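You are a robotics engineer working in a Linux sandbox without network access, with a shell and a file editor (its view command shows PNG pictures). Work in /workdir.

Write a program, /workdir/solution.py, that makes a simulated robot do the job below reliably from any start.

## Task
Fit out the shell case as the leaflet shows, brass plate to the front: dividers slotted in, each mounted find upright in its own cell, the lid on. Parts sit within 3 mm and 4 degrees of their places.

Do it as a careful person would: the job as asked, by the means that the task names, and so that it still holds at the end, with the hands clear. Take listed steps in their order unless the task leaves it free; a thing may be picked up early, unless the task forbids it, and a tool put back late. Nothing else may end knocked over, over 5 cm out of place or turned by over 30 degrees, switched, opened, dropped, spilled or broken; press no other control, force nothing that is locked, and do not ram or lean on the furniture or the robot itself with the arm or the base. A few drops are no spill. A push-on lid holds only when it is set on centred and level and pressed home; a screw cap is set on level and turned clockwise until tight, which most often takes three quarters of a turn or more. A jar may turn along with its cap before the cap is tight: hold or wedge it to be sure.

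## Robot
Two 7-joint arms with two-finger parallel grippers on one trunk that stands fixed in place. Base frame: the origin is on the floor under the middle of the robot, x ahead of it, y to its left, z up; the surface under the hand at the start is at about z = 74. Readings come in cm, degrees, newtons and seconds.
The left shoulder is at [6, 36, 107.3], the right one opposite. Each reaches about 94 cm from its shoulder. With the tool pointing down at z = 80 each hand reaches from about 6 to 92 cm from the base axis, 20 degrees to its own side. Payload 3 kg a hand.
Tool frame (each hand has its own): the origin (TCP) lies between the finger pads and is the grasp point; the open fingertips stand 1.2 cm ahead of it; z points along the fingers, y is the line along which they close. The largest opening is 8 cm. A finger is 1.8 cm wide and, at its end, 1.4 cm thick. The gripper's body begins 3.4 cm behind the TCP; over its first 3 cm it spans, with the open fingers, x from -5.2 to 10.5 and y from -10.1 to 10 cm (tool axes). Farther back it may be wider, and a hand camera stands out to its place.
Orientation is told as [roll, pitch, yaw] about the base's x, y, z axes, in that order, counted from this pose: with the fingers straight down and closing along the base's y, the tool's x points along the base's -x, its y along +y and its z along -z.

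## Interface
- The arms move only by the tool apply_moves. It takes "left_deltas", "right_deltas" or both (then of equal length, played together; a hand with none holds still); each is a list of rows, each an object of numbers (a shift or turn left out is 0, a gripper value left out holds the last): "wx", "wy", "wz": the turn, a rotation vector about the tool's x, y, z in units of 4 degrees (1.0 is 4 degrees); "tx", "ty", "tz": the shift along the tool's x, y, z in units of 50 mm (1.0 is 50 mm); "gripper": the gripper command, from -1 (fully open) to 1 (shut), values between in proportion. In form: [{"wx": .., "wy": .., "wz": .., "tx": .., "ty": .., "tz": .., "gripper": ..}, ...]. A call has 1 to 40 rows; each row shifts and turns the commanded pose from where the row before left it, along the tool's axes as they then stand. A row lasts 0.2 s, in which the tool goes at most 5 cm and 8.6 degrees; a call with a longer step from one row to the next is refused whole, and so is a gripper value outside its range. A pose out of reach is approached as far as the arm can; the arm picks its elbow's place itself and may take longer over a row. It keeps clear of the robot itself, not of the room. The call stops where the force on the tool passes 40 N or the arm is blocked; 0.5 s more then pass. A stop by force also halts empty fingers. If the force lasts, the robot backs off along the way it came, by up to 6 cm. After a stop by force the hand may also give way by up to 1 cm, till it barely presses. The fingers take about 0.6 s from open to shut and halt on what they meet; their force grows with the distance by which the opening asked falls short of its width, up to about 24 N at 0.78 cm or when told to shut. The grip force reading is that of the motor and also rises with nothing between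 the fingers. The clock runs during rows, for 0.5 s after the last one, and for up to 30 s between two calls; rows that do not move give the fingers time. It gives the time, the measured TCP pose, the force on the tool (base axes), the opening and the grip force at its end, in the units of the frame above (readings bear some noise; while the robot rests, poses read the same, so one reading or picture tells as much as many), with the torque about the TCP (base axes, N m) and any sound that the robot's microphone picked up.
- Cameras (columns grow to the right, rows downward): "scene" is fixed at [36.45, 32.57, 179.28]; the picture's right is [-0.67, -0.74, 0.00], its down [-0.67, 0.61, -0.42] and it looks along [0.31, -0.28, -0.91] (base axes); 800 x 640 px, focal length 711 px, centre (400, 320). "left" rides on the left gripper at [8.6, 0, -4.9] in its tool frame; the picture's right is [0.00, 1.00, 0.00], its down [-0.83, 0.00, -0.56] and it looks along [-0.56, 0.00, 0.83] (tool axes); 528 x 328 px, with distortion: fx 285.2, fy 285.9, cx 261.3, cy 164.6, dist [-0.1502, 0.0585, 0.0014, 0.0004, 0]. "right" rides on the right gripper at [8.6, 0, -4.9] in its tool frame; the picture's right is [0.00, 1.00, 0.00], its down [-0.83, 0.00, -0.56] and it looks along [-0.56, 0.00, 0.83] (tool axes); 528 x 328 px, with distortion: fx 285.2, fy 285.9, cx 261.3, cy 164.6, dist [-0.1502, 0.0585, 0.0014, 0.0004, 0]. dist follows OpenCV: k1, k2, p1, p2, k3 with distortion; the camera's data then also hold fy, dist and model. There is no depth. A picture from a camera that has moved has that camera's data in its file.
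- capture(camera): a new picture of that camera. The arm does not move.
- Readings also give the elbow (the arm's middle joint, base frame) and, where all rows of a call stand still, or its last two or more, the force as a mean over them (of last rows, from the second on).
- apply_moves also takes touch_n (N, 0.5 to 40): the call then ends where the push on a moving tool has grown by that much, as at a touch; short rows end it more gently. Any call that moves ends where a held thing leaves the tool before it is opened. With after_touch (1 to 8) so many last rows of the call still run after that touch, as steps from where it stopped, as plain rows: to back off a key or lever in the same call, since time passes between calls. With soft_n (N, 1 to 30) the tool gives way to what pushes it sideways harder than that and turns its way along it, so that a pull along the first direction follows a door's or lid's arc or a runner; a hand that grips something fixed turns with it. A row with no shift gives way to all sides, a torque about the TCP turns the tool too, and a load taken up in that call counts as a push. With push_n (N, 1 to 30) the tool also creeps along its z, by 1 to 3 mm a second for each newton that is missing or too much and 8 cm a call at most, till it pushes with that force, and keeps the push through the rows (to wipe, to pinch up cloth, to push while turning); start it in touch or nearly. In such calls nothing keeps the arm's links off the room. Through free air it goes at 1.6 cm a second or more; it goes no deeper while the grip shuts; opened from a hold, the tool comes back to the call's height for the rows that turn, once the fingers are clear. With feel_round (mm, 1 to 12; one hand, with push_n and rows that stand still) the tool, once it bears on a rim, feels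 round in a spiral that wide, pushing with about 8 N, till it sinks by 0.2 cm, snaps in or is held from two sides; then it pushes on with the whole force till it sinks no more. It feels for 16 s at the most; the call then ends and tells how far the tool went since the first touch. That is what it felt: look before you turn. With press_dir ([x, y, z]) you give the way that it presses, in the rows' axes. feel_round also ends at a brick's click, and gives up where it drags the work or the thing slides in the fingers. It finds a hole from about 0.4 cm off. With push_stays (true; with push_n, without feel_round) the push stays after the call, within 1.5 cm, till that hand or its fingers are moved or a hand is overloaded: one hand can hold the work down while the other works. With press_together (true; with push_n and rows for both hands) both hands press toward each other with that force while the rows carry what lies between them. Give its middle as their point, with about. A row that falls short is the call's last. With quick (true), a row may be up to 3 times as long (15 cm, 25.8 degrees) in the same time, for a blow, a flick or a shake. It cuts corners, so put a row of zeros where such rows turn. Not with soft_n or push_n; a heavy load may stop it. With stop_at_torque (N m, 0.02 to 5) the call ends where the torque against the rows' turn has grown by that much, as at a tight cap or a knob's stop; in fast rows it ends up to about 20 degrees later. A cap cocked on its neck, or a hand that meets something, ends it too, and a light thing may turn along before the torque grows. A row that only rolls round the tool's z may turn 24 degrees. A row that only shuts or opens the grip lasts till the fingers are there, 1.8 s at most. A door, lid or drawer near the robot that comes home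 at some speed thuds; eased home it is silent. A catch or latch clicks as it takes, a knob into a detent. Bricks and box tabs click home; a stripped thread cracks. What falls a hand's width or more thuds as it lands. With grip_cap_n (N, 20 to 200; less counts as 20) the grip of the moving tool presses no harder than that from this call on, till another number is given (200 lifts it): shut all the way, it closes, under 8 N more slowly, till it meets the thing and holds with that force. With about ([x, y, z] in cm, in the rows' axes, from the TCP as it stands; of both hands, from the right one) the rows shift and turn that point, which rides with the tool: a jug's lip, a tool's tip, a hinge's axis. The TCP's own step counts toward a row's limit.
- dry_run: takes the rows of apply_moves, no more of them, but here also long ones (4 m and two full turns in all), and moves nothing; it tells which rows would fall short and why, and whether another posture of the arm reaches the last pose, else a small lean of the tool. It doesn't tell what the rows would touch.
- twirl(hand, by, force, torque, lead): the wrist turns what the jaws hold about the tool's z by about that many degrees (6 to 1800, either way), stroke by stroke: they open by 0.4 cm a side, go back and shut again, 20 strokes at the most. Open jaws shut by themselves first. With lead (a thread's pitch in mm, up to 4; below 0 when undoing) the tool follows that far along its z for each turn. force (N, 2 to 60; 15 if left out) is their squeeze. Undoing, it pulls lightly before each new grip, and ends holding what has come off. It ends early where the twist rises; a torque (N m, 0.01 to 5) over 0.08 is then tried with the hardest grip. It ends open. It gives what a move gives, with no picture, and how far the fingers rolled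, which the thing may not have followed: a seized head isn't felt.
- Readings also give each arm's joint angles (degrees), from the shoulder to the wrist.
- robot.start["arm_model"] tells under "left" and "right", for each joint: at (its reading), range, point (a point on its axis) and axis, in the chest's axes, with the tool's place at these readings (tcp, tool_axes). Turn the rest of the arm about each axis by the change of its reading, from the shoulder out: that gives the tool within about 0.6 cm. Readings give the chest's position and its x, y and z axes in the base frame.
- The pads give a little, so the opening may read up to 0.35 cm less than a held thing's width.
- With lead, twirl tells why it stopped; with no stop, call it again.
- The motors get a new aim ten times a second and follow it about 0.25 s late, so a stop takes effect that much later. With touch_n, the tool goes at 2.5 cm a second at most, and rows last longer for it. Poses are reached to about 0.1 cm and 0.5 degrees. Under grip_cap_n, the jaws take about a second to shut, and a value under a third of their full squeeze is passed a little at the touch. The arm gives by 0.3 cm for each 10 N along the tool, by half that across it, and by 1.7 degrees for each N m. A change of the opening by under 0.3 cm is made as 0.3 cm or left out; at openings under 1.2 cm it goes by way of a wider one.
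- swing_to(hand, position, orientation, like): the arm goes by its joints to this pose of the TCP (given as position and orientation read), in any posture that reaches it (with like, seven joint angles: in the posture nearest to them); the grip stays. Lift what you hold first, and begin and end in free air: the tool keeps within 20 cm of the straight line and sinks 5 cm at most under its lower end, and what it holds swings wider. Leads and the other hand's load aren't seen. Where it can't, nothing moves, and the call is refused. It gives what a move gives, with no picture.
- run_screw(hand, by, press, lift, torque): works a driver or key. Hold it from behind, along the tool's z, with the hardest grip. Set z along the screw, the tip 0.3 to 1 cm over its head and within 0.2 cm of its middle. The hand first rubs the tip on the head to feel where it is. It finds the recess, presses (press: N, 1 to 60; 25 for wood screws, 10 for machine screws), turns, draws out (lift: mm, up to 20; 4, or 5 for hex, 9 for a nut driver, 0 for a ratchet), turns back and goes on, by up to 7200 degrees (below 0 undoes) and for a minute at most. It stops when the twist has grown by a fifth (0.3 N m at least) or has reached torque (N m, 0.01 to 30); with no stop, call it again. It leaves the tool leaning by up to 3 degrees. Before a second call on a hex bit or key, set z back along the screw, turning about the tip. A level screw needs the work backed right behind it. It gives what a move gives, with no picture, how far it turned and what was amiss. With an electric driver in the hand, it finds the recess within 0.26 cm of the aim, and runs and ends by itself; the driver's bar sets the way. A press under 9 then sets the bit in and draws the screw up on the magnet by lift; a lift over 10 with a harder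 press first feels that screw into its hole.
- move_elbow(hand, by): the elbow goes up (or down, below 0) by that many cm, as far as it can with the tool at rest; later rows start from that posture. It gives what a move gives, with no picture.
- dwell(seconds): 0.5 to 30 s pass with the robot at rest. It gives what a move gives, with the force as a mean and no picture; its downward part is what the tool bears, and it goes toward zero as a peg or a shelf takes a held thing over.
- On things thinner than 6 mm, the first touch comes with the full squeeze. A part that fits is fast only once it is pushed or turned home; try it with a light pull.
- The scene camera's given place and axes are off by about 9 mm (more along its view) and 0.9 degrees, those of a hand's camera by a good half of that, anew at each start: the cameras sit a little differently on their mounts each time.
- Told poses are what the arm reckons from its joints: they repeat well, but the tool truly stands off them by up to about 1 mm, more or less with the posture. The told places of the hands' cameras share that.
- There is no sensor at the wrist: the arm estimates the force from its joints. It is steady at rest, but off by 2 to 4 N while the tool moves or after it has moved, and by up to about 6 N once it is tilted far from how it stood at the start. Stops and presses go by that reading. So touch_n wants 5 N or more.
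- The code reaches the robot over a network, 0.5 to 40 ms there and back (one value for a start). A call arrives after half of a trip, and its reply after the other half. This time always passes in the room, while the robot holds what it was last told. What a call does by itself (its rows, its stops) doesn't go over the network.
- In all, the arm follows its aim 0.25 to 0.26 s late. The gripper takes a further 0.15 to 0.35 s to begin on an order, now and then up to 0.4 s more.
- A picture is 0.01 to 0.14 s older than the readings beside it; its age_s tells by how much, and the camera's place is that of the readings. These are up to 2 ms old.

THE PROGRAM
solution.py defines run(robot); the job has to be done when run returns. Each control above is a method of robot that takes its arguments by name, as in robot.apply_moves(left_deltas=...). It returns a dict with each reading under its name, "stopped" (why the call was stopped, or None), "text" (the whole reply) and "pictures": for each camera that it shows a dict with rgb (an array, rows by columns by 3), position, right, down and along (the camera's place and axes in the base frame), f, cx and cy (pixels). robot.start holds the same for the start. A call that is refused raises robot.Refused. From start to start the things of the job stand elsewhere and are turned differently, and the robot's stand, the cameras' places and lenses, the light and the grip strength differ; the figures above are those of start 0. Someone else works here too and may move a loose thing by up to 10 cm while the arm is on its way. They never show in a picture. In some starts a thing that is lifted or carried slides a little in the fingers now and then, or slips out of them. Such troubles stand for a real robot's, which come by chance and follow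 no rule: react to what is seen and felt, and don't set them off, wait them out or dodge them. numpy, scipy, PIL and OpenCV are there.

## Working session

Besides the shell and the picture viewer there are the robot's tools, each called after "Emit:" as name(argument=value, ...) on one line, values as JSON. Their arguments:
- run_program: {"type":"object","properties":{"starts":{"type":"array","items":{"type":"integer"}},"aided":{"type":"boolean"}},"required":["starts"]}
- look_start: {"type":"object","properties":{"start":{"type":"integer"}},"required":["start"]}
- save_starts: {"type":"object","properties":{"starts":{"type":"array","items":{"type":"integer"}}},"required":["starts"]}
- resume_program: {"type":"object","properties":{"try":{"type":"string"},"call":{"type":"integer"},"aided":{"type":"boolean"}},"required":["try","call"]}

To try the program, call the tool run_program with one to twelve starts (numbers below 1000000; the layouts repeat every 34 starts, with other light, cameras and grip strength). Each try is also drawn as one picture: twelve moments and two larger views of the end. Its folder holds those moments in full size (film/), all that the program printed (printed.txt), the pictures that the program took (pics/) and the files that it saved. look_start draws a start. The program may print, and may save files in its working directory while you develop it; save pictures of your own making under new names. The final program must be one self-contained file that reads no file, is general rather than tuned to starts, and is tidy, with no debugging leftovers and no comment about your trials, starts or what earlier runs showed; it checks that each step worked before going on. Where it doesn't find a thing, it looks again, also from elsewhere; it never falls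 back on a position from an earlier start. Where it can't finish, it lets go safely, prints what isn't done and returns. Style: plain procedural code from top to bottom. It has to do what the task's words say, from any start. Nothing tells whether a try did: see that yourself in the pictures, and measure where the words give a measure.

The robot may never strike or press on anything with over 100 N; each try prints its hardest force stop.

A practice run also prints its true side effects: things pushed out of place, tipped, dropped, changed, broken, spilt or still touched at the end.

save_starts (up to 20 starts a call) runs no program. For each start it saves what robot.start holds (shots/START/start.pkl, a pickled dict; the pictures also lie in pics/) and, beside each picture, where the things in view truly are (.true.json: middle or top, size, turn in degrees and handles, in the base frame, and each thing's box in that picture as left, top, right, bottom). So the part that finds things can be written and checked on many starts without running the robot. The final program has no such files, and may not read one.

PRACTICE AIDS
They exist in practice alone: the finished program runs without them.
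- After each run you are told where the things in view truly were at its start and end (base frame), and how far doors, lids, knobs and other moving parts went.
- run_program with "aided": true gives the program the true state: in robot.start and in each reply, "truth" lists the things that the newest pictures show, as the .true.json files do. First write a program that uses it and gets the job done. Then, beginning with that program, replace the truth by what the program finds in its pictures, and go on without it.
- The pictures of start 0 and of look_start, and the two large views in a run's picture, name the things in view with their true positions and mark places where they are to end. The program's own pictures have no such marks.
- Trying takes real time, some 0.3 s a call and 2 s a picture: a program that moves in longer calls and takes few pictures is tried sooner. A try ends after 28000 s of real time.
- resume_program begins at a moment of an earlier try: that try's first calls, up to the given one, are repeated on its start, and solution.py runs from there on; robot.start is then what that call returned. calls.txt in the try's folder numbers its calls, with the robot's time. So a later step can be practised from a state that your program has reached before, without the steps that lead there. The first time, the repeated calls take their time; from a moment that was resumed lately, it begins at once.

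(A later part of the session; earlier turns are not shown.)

```bash
cd /workdir && sed -n 1080,1500p solution.py; nproc; free -g; df -h /workdir | tail -1
```

```text
def seek(what, hand, point, spot, distance=34.0):
    """Looks at a point, then round it, then all over the table, till spot(view) finds something."""
    near = [(hand, point + offset) for offset in ((0, 0, 0), (-6, 7, 0), (4, -7, 0))]
    for camera, place in near + [(nearer_hand(place), place) for place in table_places(point)]:
        found = spot(look_from_afar(camera, place, distance))
        if found is not None:
            return found
    raise Trouble(f"{what} is nowhere to be seen")


def case_in(view, otherwise=None):
    """The case's pose, if the view shows it well."""
    outline = shut_case_outline if world["shut"] else case_outline
    view["screens"] = seated_dividers()
    fits = [fit_outline([view], world["case"], outline, ON_TABLE, (20, 12, 6, 3, 2))]
    if fits[0][1] < 0.7:
        fits += [fit_outline([view], rough, outline, ON_TABLE, (20, 12, 6, 3, 2))
                 for what, rough in spot_frames(view).items() if what == "case" or world["shut"]]
    pose, share, doubt = max(fits, key=lambda fit: fit[1])
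    return pose if share > 0.5 and doubt.max() < 0.15 else otherwise


def see_case(hand):
    world["case"] = seek("the case", hand, world["case"][:3, 3] + (-1, 0, 2), case_in, 28)


def check_case(view, outline=case_outline, least=0.5):
    """Brings the case's pose up to date from a close view; tells whether it is about where it was."""
    view["screens"] = view.get("screens", []) + seated_dividers()
    fits = [fit_outline([view], world["case"], outline, (0, 0, 0.2, 0.1, 0.1, 0), (*wide, 10, 5, 3, 2)) for wide in ((), (22,))]
    pose, share, _ = max(fits, key=lambda fit: fit[1] - apart(fit[0], world["case"])[0] / 4)
    if share < least or apart(pose, world["case"])[0] > (1.0 if share > 0.85 else 0.4):
        return False
    world["case"] = pose
    return True


def lid_resting(pose):
    """How the lid lies at this place, on whatever of the case and the boards is under it."""
    local = plane_points(np.eye(4), CASE_HALF, 0.5).reshape(-1, 3)
    points = carried(pose, local)
    supports = [(world["case"], CASE_HALF, CASE_HEIGHT - LID_LIP / 2)]
    supports += [(board, BOARD_HALF, BOARD_THICK) for board in world["boards"].values()]
    heights = np.max([(beyond_edge(support, half, points) < 0) * top for support, half, top in supports], 0)
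    *slope, height = linprog((0, 0, 1), -(local + UP), -heights, bounds=(None, None)).x
    return nudged(at_height(pose, TABLE + height), (*np.degrees(np.arctan((slope[1], -slope[0]))), 0, 0, 0, 0))


def lid_in(view, otherwise=None):
    """The lid's pose, if the view shows it well."""
    rough = spot_frames(view).get("lid")
    if rough is None:
        return otherwise
    fits = []
    for turn, height in product((0, 90), (BOARD_THICK, CASE_HEIGHT / 2, CASE_HEIGHT)):
        guess = spot_knob(view, rough @ flat_pose(UP * height, turn), 4)[0]
        if height > BOARD_THICK:
            guess = spot_knob(view, lid_resting(guess), 4)[0]
        free = 0.1 * tilt_of(guess)
        guess = fit_outline([view], guess, lid_outline, (free, free, 3, 0.3, 0.3, free / 5), (20, 12, 6))[0]
        fits.append(fit_outline([view], guess, lid_outline, (0.7 + free, 0.7 + free, 1, 0.3, 0.3, 0.3), (6, 3, 2)))
    pose, share, doubt = max(fits, key=lambda fit: fit[1] - apart(spot_knob(view, fit[0], 3)[0], fit[0])[0] / 3)
    return pose if share > 0.55 and doubt[3:].max() < 0.15 else otherwise


def slot_pose(slot):
    _, place, yaw = slot
    return world["case"] @ flat_pose((*place, CASE_FLOOR), yaw)


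def divider_box(kind, pose):
    return (nudged(pose, (0, 0, 0, 0, 0, DIVIDER_HEIGHT / 2)),
            np.array([DIVIDER_THICK, DIVIDER_LENGTH[kind], DIVIDER_HEIGHT]) / 2)


def seated_dividers():
    return [divider_box(slot[0], slot_pose(slot)) for slot in world["slotted"]]


def balance(hand, colours, true_tints):
    """Sets the gains of a hand's camera so that the median of these colours comes out true."""
    gains = world["gains"][hand] * true_tints / np.median(colours.reshape(-1, 3), 0)
    world["gains"][hand] = np.float32(gains / gains.mean())


def sight_fingers(views):
    """Finds how far a hand's fingers stand off where its arm reckons them, from views that show them open."""
    hand = views[0]["camera"]
    own = [dict(view, told=inverse(view["tool"]) @ view["told"], open=np.ones_like(open_pixels(view))) for view in views]
    offset, share, _ = fit_outline(own, np.eye(4), finger_outline, (0, 0, 0, 0.5, 0.5, 0.5), (14, 6, 3, 2))
    if share > 0.7 and np.linalg.norm(offset[:3, 3]) < 0.5:
        world["offset"][hand] = offset
        world["aim"][hand] = world["aim"][hand] @ offset
        world["mount"][hand][3:] -= offset[:3, 3] @ own[0]["told"][:3, :3]


def even_out_mount(views, case):
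    """Makes the camera's place on its hand agree best with where each view sees the case; gives the case's pose."""
    def moved(values):
        return case @ flat_pose((*values[6:8], 0), values[8])

    def misses(values):
        steps = [inverse(nudged(view["told"], values[:6])) @ moved(values) @ eye for view, eye in zip(views, eyes)]
        return np.concatenate([np.r_[0.4 * turn_vector(step), step[:3, 3]] for step in steps])

    hand = views[0]["camera"]
    eyes = [inverse(fit_outline([view], case, empty_case_outline, np.full(6, 2), (6, 3, 2, 1.5))[0]) @ view["pose"]
            for view in views]
    values = least_squares(misses, np.r_[world["mount"][hand], 0, 0, 0]).x
    world["mount"][hand] = values[:6]
    return moved(values)


def calibrate(hand):
    """Finds how the hand's camera truly sits and how it tints colours, from views of the empty case."""
    turn = -SIDE[hand] * 90
    balance(hand, look_from_afar(hand, world["case"][:3, 3], 34)["image"], WOOD)
    for _ in range(3):
        rough = seek("the case", hand, world["case"][:3, 3], lambda view: spot_frames(view).get("case"))
        views = [look_from_afar(hand, rough[:3, 3] + (x, y, 2), distance, yaw, lean) for x, y, distance, yaw, lean in
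                 ((-3, 0, 25, 0, 12), (1, 0, 21, 0, -18), (-5, 0, 16, turn / 3, 0),
                  (0, -turn / 30, 25, turn, 10), (0, 0, 21, turn * 1.4, -15))]
        spread = (0.6, 0.6, 0.6, 0.5, 0.5, 0.5)
        case = fit_outline(views[:1], rough, case_outline, ON_TABLE, (30, 20, 12, 6))[0]
        case = fit_outline(views, case, case_outline, ON_TABLE, (14, 8, 4), spread)[0]
        world["case"], share, _ = fit_outline(views, case, empty_case_outline, ON_TABLE, (2, 1.5), spread)
        if share > 0.75:
            world["case"] = even_out_mount(views, world["case"])
            sight_fingers(views)
            colours, seen = top_view(views[0], plane_points(shifted(world["case"], UP * CASE_FLOOR), (6, 7), 0.3))
            balance(hand, colours[seen], FELT)
            return world["case"]
        world["mount"][hand] = np.zeros(6)
    raise Trouble("the case cannot be made out")


def match_arms(cases):
    """Makes both arms reckon alike, from where each of them has seen the case."""
    if np.less(apart(*cases.values()), (0.8, 1.2)).all():
        world["case"] = flat_pose(np.mean([case[:3, 3] for case in cases.values()], 0),
                                  np.mean([yaw_of(case) for case in cases.values()]))
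        for hand, case in cases.items():
            world["skew"][hand] = world["case"] @ inverse(case)
            world["aim"][hand] = world["skew"][hand] @ world["aim"][hand]


def beside_case(hand):
    """The middle of the stretch of table on the hand's side of the case."""
    return world["case"][:3, 3] + (0, SIDE[hand] * (CASE_HALF[1] + BOARD_HALF[1] + 4), 0)


def note_finds(view):
    """Notes the loose finds that a view shows, and gives them."""
    seen = {name: pose for name, pose in spot_finds(view).items() if name not in world["placed"]}
    world["finds"].update(seen)
    return seen


def stock_in(view, kind, hand):
    """The dividers of a kind that a view shows in their holders on a hand's side of the case, the nearest first."""
    return [pose for pose in spot_dividers(view, kind, hand)
            if all(np.linalg.norm(pose[:3, 3] - point) > 2 for point in world["loose"][kind])]


def by_holders(view, board):
    """The board's pose, moved lengthwise to where the view shows the dark slots and fronts of its empty holders."""
    points = plane_points(board @ pose_of((np.mean(HOLDERS_AHEAD), 0, BOARD_THICK + 0.9)), (10.4, 9.8), 0.1)
    shade = np.log(top_view(view, points)[0].sum(-1) + 1)
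    aside = np.abs(np.abs(np.linspace(-9.8, 9.8, len(shade))) - HOLDERS_ASIDE)
    dark = shade[(aside > 2) & (aside < 3.3)].mean(0) - shade[aside < 1.2].mean(0)
    slots = dark - np.roll(dark, 5) + (np.roll(dark, 12) - np.roll(dark, -5)) / 2
    pitch = round(10 * np.ptp(HOLDERS_AHEAD))
    scores = (slots[:-pitch] + slots[pitch:])[20:-20]
    return board @ pose_of(((scores.argmax() - len(scores) // 2) / 10 * (scores.max() > 0.6), 0, 0))


def survey(hand):
    """Notes the board on the hand's side of the case, and the lid and the finds round it."""
    def board_in(view):
        note_finds(view)
        world["lid"] = lid_in(view, world["lid"])
        guess, empty = world["boards"].get(hand), False
        for kind in DIVIDER_LENGTH:
            standing, rows = stock_in(view, kind, hand), HOLDERS_AHEAD[world["taken"][kind]:]
            if (not rows or len(standing) == len(rows)) and world["stock"].setdefault(kind, hand) == hand:
                empty = not rows
                guess = guess if empty else at_height(standing[0] @ pose_of((-rows[0], 0, 0)), TABLE)
        if guess is None:
            return None
        pose, share, _ = fit_outline([view], guess, board_outline, (0, 0, 0.3, 0, 0.3, 0), (8, 4, 3), slack=3)
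        return None if share < 0.3 else by_holders(view, pose) if empty else pose

    middle = world["boards"][hand][:3, 3] if hand in world["boards"] else beside_case(hand)
    world["boards"][hand] = seek(f"the {hand} board", hand, middle + (-4, 0, 0), board_in, 40)


def hand_points(gap):
    """Points on the outside of the fingers, the gripper's body and its camera, in tool axes."""
    finger = [(x, side * (gap / 2 + y), z) for side in (-1, 1) for x in np.linspace(-0.9, 0.9, 5)
              for y, z in ((0, 1.2), (0.45, 1.2), (0.95, 1.2), (1.4, 1.2), (1.4, -0.6), (1.95, -1.5), (2.5, -2.4))]
    body = [(x, y, -3.4) for x in (-2, 2) for y in range(-10, 11, 2)]
    return np.array(finger + body + [(x, y, -4.6) for x in (-5.2, 7.2, 9, 11) for y in (-2.2, 0, 2.2)])


def frame_boxes(pose, width, height):
    """The four bars of a frame of the case's size, as boxes."""
    return [(pose @ pose_of(outward * (CASE_HALF[k] - width / 2) + UP * height / 2),
             np.abs(outward) * width / 2 + along * CASE_HALF[1 - k] + UP * height / 2) for k, outward, along in walls()]


def holder_rows(kind):
    return [world["boards"][world["stock"][kind]] @ pose_of((ahead, 0, BOARD_THICK)) for ahead in HOLDERS_AHEAD]


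def standing_dividers(but):
    """Boxes round the dividers in the case and in their holders, but for the next one of the kind named."""
    return seated_dividers() + [divider_box(kind, row) for kind in world["stock"]
                                for row in holder_rows(kind)[world["taken"][kind] + (kind == but):]]


def obstacles(but=None):
    """Boxes round what stands on the table, but for the finds and the next divider of the kind named."""
    boxes = frame_boxes(world["case"], CASE_HALF[0] - CASE_INSIDE[0], CASE_HEIGHT) + standing_dividers(but)
    boxes += [(world["case"], (*CASE_HALF, CASE_FLOOR)),
              (world["lid"], (*CASE_HALF, LID_TOP)), (world["lid"], (0.9, 0.9, KNOB_TOP))]
    return boxes + [(row @ pose_of((0, side * HOLDERS_ASIDE, HOLDER_HALF[2])), HOLDER_HALF)
                    for kind in world["stock"] for row in holder_rows(kind) for side in (-1, 1)]


def grey_things():
    """Boxes round what has a divider's grey and a known place."""
    return standing_dividers(None) + [(cell_pose(name) @ pose_of((LABEL_AHEAD, 0, 0)), (*LABEL_HALF, 0)) for name in FINDS]


def room_round(tool, gap, but=None):
    """How far the open hand at this pose stays from the table's things, but for the one it takes."""
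    points = carried(tool, hand_points(gap))
    bodies = [(np.linalg.norm((points - pose[:3, 3])[:, :2], axis=1) - 2.05, TABLE + 3.4)
              for name, pose in world["finds"].items() if name != but]
    bodies += [(beyond_edge(pose, half[:2], points), pose[2, 3] + half[2]) for pose, half in obstacles(but)]
    over_boards = min(np.maximum(beyond_edge(board, BOARD_HALF, points), points[:, 2] - TABLE - BOARD_THICK).min()
                      for board in world["boards"].values())
    if over_boards < 0.1 or points[:, 2].min() < TABLE + 0.1:
        return -1.0
    return min(np.maximum(level, points[:, 2] - top).min() for level, top in bodies)


# ---------------------------------------------------------------- sliding things

def shove(hand, face, shift, gap=7.0, force=25.0):
    """Slides a thing along the x or y axis of a pose on its face, where the fingertips bear; tells how far."""
    way = face[:3, :3] @ unit(np.array(shift, float))
    back = 0.8 + (FINGER_HALF if shift[0] else gap / 2 + FINGER_THICK)
    for lean, yaw in product(range(25), (0, 180)):
        start = shifted(face @ tool_pose((0, 0, 0), yaw, lean if yaw else -lean) @ pose_of(-FINGERTIP * UP), -back * way)
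        end = shifted(start, (np.linalg.norm(shift) + 0.8) * way)
        if (min(spare_reach(hand, pose) for pose in (start, end)) > 0.7
                and carried(start, CAMERA_CORNER)[2] > TABLE + CASE_HEIGHT + 0.2):
            break
    set_gap(hand, gap)
    gone = 0.0
    if travel(hand, at_height(start, CLEAR - 2)) and move(hand, shifted(start, UP), step=0.5, touch_n=TOUCH):
        if not creep(hand, start, step=0.5):
            move(hand, shifted(world["aim"][hand], 0.1 * UP))
    if apart(tool_now(hand), start)[0] < 0.5:
        move(hand, shifted(world["aim"][hand], (end - start)[:3, 3]), step=SLIDE_STEP * force / 25, touch_n=force)
        gone = max((tool_now(hand) - start)[:3, 3] @ way - 0.8, 0)
        move(hand, shifted(world["aim"][hand], 0.3 * UP - 0.6 * way), step=0.3, touch_n=JAM)
    rise(hand, CLEAR)
    return gone


def slide_case(distance):
    """Slides the case by its front wall: away from the robot, or toward it below 0."""
    hand = nearer_hand(world["case"][:3, 3])
    wall = CASE_HALF[0] if distance > 0 else CASE_INSIDE[0]
    for _ in range(3):
        see_case(hand)
        before = world["case"]
        face = nudged(before, (0, 0, 0, -wall, 0, CASE_HEIGHT - 1.5 - (distance > 0)))
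        world["case"] = nudged(before, (0, 0, 0, np.sign(distance) * shove(hand, face, (distance, 0, 0)), 0, 0))
        see_case(hand)
        gone = (world["case"] - before)[0, 3]
        world["drawn"]["case"] -= gone
        if abs(distance) - abs(gone) < 0.5:
            return
        distance -= gone


def slide_board(hand, distance):
    """Pulls a board nearer by its foremost divider or by its holders, or pushes it back by its front edge."""
    survey(hand)
    before = world["boards"][hand]
    kind = next(kind for kind in world["stock"] if world["stock"][kind] == hand)
    standing = holder_rows(kind)[world["taken"][kind]:]
    if distance > 0:
        face, gap = before @ pose_of((-BOARD_HALF[0], 0, 0.35)), 7.0
    elif standing:
        face, gap = standing[0] @ pose_of((DIVIDER_THICK / 2, 0, 1.3)), 5.0
    else:
        face, gap = holder_rows(kind)[0] @ pose_of((HOLDER_HALF[0] - 0.1, 0, 0.3)), MAX_GAP
    gone = np.sign(distance) * shove(hand, face, (distance, 0, 0), gap)
    world["boards"][hand] = nudged(before, (0, 0, 0, gone, 0, 0))
    survey(hand)
    world["drawn"][hand] += before[0, 3] - world["boards"][hand][0, 3]


# ---------------------------------------------------------------- the dividers

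def half_turned(pose, turn):
    return pose @ flat_pose((0, 0, 0), turn)


def divider_hold(kind, ahead, height):
    """The tool on a divider's faces, its camera toward the -y end, which lies that far ahead."""
    return tool_pose((0, ahead - DIVIDER_LENGTH[kind] / 2, height), 90)


def turn_into_slot(hand, slot, hold):
    """The half turn with which a hand best brings a divider to its slot; None if it gets there with neither."""
    turn = max((0, 180), key=lambda turn: spare_reach(hand, half_turned(slot_pose(slot), turn) @ hold))
    return turn if spare_reach(hand, half_turned(slot_pose(slot), turn) @ hold) > 0.6 else None


def sees_end(hand, ahead):
    """Whether the end of a divider that a hand holds shows in its camera's picture."""
    return ahead < CAMERA_PLACE[0] - 0.85 + world["mount"][hand][4:] @ (-CAMERA_AXIS[2], CAMERA_AXIS[0])


def ways_into_slot(slot, pose, gap=DIVIDER_GAP, choices=2):
    """Hands, grips and turns that take an upright divider from a pose to a slot, the best first."""
    kind = slot[0]
    ways = []
    for hand, flip, ahead, height, turn in product(SIDE, (0, 180), ENDS_AHEAD[kind][:choices], DIVIDER_GRIPS, (0, 180)):
        hold = divider_hold(kind, ahead, height)
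        pick, place = half_turned(pose, flip) @ hold, half_turned(slot_pose(slot), turn) @ hold
        spare = min(spare_reach(hand, pick), spare_reach(hand, place))
        if spare > 0.6:
            swing = abs(tool_angles(hand, pick)[1] - tool_angles(hand, place)[1])
            merit = (min(room_round(pick, gap, kind), 0.3) - height / 10 + ahead / 50 + 0.1 * sees_end(hand, ahead)
                     - swing / 5000 + min(spare, 2) / 50)
            ways.append((merit, hand, half_turned(pose, flip), hold, turn))
    return sorted(ways, key=lambda way: -way[0])


def draw_board_near(kind):
    """Pulls a board nearer till a hand reaches its far divider from straight above."""
    hand = world["stock"][kind]
    slot = next(slot for slot in reversed(SLOTS) if slot[0] == kind)
    for _ in range(3):
        for distance in np.arange(0, MOST_PULL, 0.5):
            if ways_into_slot(slot, holder_rows(kind)[-1] @ pose_of((0.2 - distance, 0, 0)), choices=1):
                break
        if distance == 0:
            return
        slide_board(hand, -distance - 0.6)


def locate_divider(kind):
    hand = world["stock"][kind]
    holders = carried(world["boards"][hand], (HOLDERS_AHEAD[0], 0, 2))

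    def nearest(view):
        note_finds(view)
        world["lid"] = lid_in(view, world["lid"])
        return next(iter(stock_in(view, kind, hand)), None)

    return seek(f"a {kind} divider", hand, holders + (-2, 0, 0), nearest, 30)


def take_divider(hand, kind, pose, hold):
    """Grips a divider and lifts it from its holders; tells whether it is in the hand."""
    set_gap(hand, DIVIDER_GAP)
    travel(hand, pose @ pose_of((0, -2, 4.5)) @ hold)
    view = look(hand)
    seen = fit_outline([view], pose, divider_outline(kind), (0, 0, 0.5, 0.3, 0.3, 0), (12, 6))[0]
    seen, share, _ = fit_outline([view], seen, end_outline(kind, ANY_CHANGE), (0, 0, 0.5, 0.3, 0.3, 0), (4, 2))
    if share < 0.5 or apart(seen, pose)[0] > 0.7:
        return False
    if move(hand, seen @ pose_of(UP * 2.5) @ hold, seen @ hold, step=0.5, touch_n=TOUCH):
        settle(hand, seen @ hold)
        gap = grasp(hand)
        if DIVIDER_WIDTHS[0] < gap < DIVIDER_WIDTHS[1]:
            rise(hand, seen[2, 3] + hold[2, 3] + 1.5, step=0.3)
            rise(hand, DIVIDER_CARRY)
            return True
        set_gap(hand, DIVIDER_GAP)
    rise(hand, CLEAR)
    return False


def hover_over_case(hand, goal, height, screens):
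    """Carries a part to the pose that goal() gives, and looks whether the case still stands there."""
    for _ in range(3):
        travel(hand, at_height(goal(), height), height, step=3)
        view = look(hand)
        view["screens"] = screens(view["tool"])
        if check_case(view):
            return
        see_case(hand)
    raise Trouble("the case cannot be made out")


def divider_on_wall(view, kind, rough):
    """The pose of a divider that stands on a wall of the case, under the hand."""
    outline, spread = end_outline(kind, MORE_TEAL), (0, 0, 0.5, 0.15, 0.5, 0)
    fits = [fit_outline([view], rough @ pose_of((0, slid, 0)), outline, spread, (width, 10, 3, 2))
            for slid, width in ((0, 30), (0, 10), (0.6, 14), (-0.6, 14), (1.2, 14))]
    fits = [fit for fit in fits if fit[1] > 0.5 and abs((inverse(rough) @ fit[0])[0, 3]) < 0.3]
    fit = max(fits, key=lambda fit: fit[1] + 0.2 * (fit[2][4] < 0.1) - apart(fit[0], rough)[0] / 5, default=[rough])
    return fit[0]


def gauge_divider(hand, slot, turn, hold, height):
    """Stands the held divider on a wall, which levels it, and gives the tool's pose on it."""
    kind, place, yaw = slot

    def on_wall():
        middle = np.sign(place) * np.add(CASE_HALF, CASE_INSIDE) / 2
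        tops = [world["case"] @ flat_pose((*side * middle, CASE_HEIGHT), yaw + turn) for side in (-1, 1)]
2
               total        used        free      shared  buff/cache   available
Mem:               3           0           3           0           0           3
Swap:              0           0           0
/dev/vda        252G   16G   67G  19% /
```

```bash
cd /workdir && for d in runs/05[4-9]* runs/06[0-5]*; do s=$(grep -h -E "^ +slot " $d/printed.txt | awk '{printf "%s/%s ", $2, $4}'); [ -n "$s" ] && echo "$d $s"; done; grep -n "slot %" -r src; cat mk.sh; cat full.py; cat clean.py
```

```text
runs/054_start100 1.72/1.84 1.66/1.78 1.30/1.27 1.32/1.32 
runs/054_start103 1.63/1.90 1.63/1.93 1.48/1.38 1.45/1.45 
runs/054_start106 1.51/1.92 1.52/1.91 1.13/1.45 1.20/1.32 
runs/054_start108 1.59/1.93 1.59/1.93 1.39/1.35 1.45/1.39 
runs/055_start110 1.61/1.92 1.56/1.92 1.12/1.45 1.23/1.39 
runs/055_start111 1.57/1.91 1.65/1.88 1.42/1.37 1.25/1.32 
runs/055_start112 1.66/1.90 1.60/1.91 1.18/1.33 1.15/1.33 
runs/055_start113 1.61/1.81 1.61/1.91 1.41/1.42 1.14/1.36 
runs/055_start114 1.65/1.92 1.62/1.92 1.42/1.37 1.32/1.35 
runs/055_start115 1.54/1.90 1.56/1.90 1.24/1.35 1.21/1.33 
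runs/055_start116 1.65/1.77 1.70/1.90 1.44/1.35 1.35/1.43 
runs/055_start117 1.64/1.91 1.63/1.87 1.23/1.42 1.12/1.40 
runs/055_start118 1.71/1.76 1.62/1.89 1.22/1.48 1.33/1.40 
runs/055_start119 1.67/1.93 1.64/1.91 1.16/1.40 1.14/1.28 
runs/058_start120 1.54/1.91 1.64/1.90 1.26/1.35 1.24/1.40 
runs/058_start121 1.71/1.70 1.67/1.85 1.15/1.34 1.23/1.37 
runs/058_start122 1.66/1.91 1.61/1.91 1.25/1.33 1.43/1.35 
runs/058_start123 1.89/1.93 1.79/1.93 
runs/058_start124 1.51/1.83 1.66/1.85 1.23/1.38 1.16/1.34 
runs/058_start125 1.67/1.75 1.60/1.89 1.39/1.38 1.16/1.40 
runs/058_start126 1.52/1.85 1.52/1.89 1.18/1.33 1.31/1.39 
runs/058_start127 1.62/1.86 1.62/1.78 1.13/1.42 1.14/1.40 
runs/059_start123 -0.21/1.92 1.86/1.93 0.02/1.80 0.02/1.74 0.02/1.80 1.87/1.93 1.60/1.51 1.45/1.45 
runs/059_start128 1.91/1.82 1.90/1.84 1.19/1.36 1.30/1.32 
runs/059_start129 1.67/1.93 1.65/1.92 1.16/1.37 1.17/1.43 
runs/059_start130 1.83/1.81 1.80/1.87 1.41/1.44 1.55/1.49 
runs/059_start131 1.54/1.89 1.56/1.88 1.15/1.28 1.09/1.32 
runs/059_start132 1.53/1.84 1.58/1.90 1.11/1.29 1.13/1.30 
runs/059_start133 1.55/1.85 1.49/1.92 1.29/1.32 1.03/1.29 
runs/059_start134 1.56/1.65 1.53/1.77 1.13/1.31 1.18/1.28 
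runs/060_start123 1.87/1.92 1.79/1.91 1.37/1.37 1.45/1.47 
runs/060_start131 1.55/1.87 1.57/1.89 1.31/1.28 1.09/1.35 
runs/060_start135 1.63/1.91 1.66/1.89 1.19/1.46 1.20/1.48 
runs/060_start136 1.66/1.79 1.65/1.90 1.17/1.42 1.23/1.38 
runs/060_start137 1.52/1.79 1.53/1.92 1.30/1.25 1.29/1.43 
runs/060_start138 1.62/1.91 1.93/1.85 1.24/1.47 1.24/1.43 
runs/061_start135 1.60/1.90 1.58/1.91 1.20/1.46 1.29/1.48 
runs/061_start136 1.66/1.92 1.65/1.90 1.17/1.36 1.19/1.36 
runs/061_start139 1.54/1.80 1.92/1.89 1.11/1.35 1.23/1.31 
runs/061_start140 1.56/1.87 1.60/1.80 1.25/1.33 1.25/1.44 
runs/062_start141 1.72/1.82 1.68/1.90 1.21/1.49 1.41/1.38 
runs/062_start142 1.69/1.89 1.68/1.85 1.10/1.34 -0.42/1.93 -0.36/1.85 -0.44/1.91 -0.49/1.94 -0.49/1.93 -0.54/1.92 -0.22/1.90 -0.53/1.88 -0.61/1.88 -0.77/1.92 -0.65/1.90 -0.56/1.91 -0.47/1.89 
runs/062_start143 1.73/1.91 1.77/1.91 1.40/1.39 1.50/1.40 
runs/062_start144 1.60/1.88 1.58/1.88 1.18/1.42 1.19/1.35 
runs/063_start142 1.70/1.91 -0.04/1.89 -0.04/1.95 -0.03/1.93 -0.05/1.92 1.66/1.91 1.26/1.40 -0.49/1.92 -0.50/1.79 -0.48/1.80 -0.51/1.79 -0.49/1.87 -0.47/1.93 1.26/1.42 
runs/063_start145 1.67/1.86 -0.04/1.73 -0.04/1.74 -0.05/1.75 -0.04/1.69 -0.04/1.69 -0.04/1.68 -0.04/1.68 -0.04/1.69 -0.04/1.67 -0.04/1.67 -0.04/1.69 -0.04/1.68 -0.03/1.69 
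runs/063_start146 1.67/1.90 -0.01/1.93 -0.01/1.94 -0.02/1.92 -1.69/0.96 0.00/1.70 -0.01/1.95 1.65/1.91 1.28/1.44 -0.55/1.92 -0.53/1.93 -0.52/1.93 -0.50/1.93 -0.53/1.93 -0.55/1.93 -0.53/1.93 -0.52/1.93 -0.54/1.93 -0.55/1.93 -0.52/1.94 -0.54/1.92 -0.51/1.91 
runs/064_start142 1.76/1.86 -0.04/1.90 -0.04/1.91 -0.04/1.91 1.76/1.91 -0.18/1.73 1.16/1.43 -0.39/1.90 -0.38/1.94 1.31/1.40 
runs/064_start143 1.79/1.80 -0.03/1.92 -0.03/1.92 -0.03/1.90 1.70/1.94 1.58/1.39 -0.61/1.74 1.47/1.49 
runs/064_start145 1.58/1.91 -0.05/1.90 -0.05/1.89 -0.05/1.87 1.73/1.86 1.41/1.38 -0.43/1.88 -0.38/1.85 -0.39/1.91 1.20/1.29 
runs/064_start146 1.66/1.90 -0.01/1.80 -0.02/1.87 -0.01/1.86 1.58/1.91 1.15/1.31 -0.56/1.87 1.37/1.34 
runs/065_start147 1.60/1.93 1.61/1.90 1.23/1.24 1.21/1.32 
runs/065_start148 1.60/1.85 1.63/1.88 1.17/1.35 1.15/1.34 
runs/065_start149 1.57/1.47 1.56/1.93 1.23/1.38 1.22/1.40 
runs/065_start150 1.50/1.89 1.56/1.86 1.27/1.29 1.15/1.28 
runs/065_start151 1.66/1.92 1.67/1.90 1.41/1.44 1.34/1.43 
runs/065_start152 1.51/1.90 1.56/1.70 1.12/1.27 1.07/1.22 
runs/065_start153 1.74/1.89 1.67/1.92 1.21/1.43 1.44/1.42 
runs/065_start154 1.73/1.90 1.64/1.92 1.09/1.40 1.15/1.33 
runs/065_start155 1.45/1.63 1.57/1.68 1.32/1.34 1.45/1.45 
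runs/065_start156 1.49/1.83 1.72/1.78 1.20/1.26 1.28/1.32 
src/f_survey.py:215:    print("   slot %.2f" % score, "best %.2f" % max([fit[0] for fit in fits], default=0))
#!/bin/bash
# usage: mk.sh experiment.py
cd /workdir; cat src/[a-z]_*.py src/dbg.py "$@" > solution.py; python3 -m py_compile solution.py
def run(robot):
    try:
        _run(_Counter(robot))
        mark("end")
    except Exception:
        import traceback; traceback.print_exc(file=__import__("sys").stdout)
    print("\n" * 2500)
"""Builds the clean solution.py from src/ without the development statements."""
import ast, glob, re, sys
s = "".join(open(f).read() for f in sorted(glob.glob('/workdir/src/[a-z]_*.py')))
def rep(a, b):
    global s
    assert s.count(a) == 1, (a, s.count(a))
    s = s.replace(a, b)
s = s.replace("ok = creep(", "creep(").replace("except robot.Refused as refusal:", "except robot.Refused:")
s = re.sub(r'\n *view\.setdefault\("dbg".*', '', s)
def debug(n):
    if isinstance(n, ast.If): return not n.orelse and all(debug(b) for b in n.body)
    if not (isinstance(n, ast.Expr) and isinstance(n.value, ast.Call) and isinstance(n.value.func, ast.Name)): return False
    f = n.value.func.id
    if f == "print": return not isinstance(n.value.args[0], ast.JoinedStr)
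    return f in ("st", "pt", "mark", "dbg_slip", "look")
lines = s.split("\n"); cuts = []
def walk(n):
    for c in ast.iter_child_nodes(n):
        if isinstance(c, ast.stmt) and debug(c): cuts.append(c)
        else: walk(c)
walk(ast.parse(s))
for c in sorted(cuts, key=lambda c: (-c.lineno, -c.col_offset)):
    assert c.lineno == c.end_lineno, lines[c.lineno - 1]
    l = lines[c.lineno - 1]
    l = l[:c.col_offset].rstrip().rstrip(";") + l[c.end_col_offset:]
    lines[c.lineno - 1] = l if l.strip(" ;") else None
s = "\n".join(l for l in lines if l is not None)
s = re.sub(r'\n{4,}', '\n\n\n', s)
s = re.sub(r'\n+# -----', '\n\n\n# -----', s).rstrip() + "\n"
rep("merit, hand, pose, hold, turn = ways[", "_, hand, pose, hold, turn = ways[")
rep("merit, hand, start, hold = ways_into_cell", "_, hand, start, hold = ways_into_cell")
tree = ast.parse(s)
used = {n.id for n in ast.walk(tree) if isinstance(n, ast.Name) and isinstance(n.ctx, ast.Load)}
top = [n.name for n in tree.body if isinstance(n, (ast.FunctionDef, ast.ClassDef))]
top += [t.id for n in tree.body if isinstance(n, ast.Assign) for t in ast.walk(n.targets[0]) if isinstance(t, ast.Name)]
top += [(a.asname or a.name) for n in tree.body if isinstance(n, (ast.Import, ast.ImportFrom)) for a in n.names]
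print("unused:", [t for t in top if t not in used and t != "run"], "twice:", {t for t in top if top.count(t) > 1})
for f in ast.walk(tree):
    if isinstance(f, ast.FunctionDef):
        st = {n.id for n in ast.walk(f) if isinstance(n, ast.Name) and isinstance(n.ctx, ast.Store)} | {a.arg for a in f.args.args}
        ld = {n.id for n in ast.walk(f) if isinstance(n, ast.Name) and isinstance(n.ctx, ast.Load)}
        if st - ld - {"_"}: print("unused local", f.name, st - ld - {"_"})
import builtins
stored = {n.id for n in ast.walk(tree) if isinstance(n, ast.Name) and isinstance(n.ctx, ast.Store)} | {n.arg for n in ast.walk(tree) if isinstance(n, ast.arg)}
stored |= {n.name for n in ast.walk(tree) if isinstance(n, (ast.FunctionDef, ast.ExceptHandler))}
print("undefined:", used - stored - set(top) - set(dir(builtins)))
print([l.strip()[:60] for l in s.split("\n") if "print(" in l or re.search(r'\S; \S', l.split('"""')[0].split("#")[0]) or '"n"' in l])
print(len(s.split("\n")), "lines; long:", sum(len(l) > 130 for l in s.split("\n")))
open(sys.argv[1] if len(sys.argv) > 1 else '/workdir/solution.py', 'w').write(s)
```

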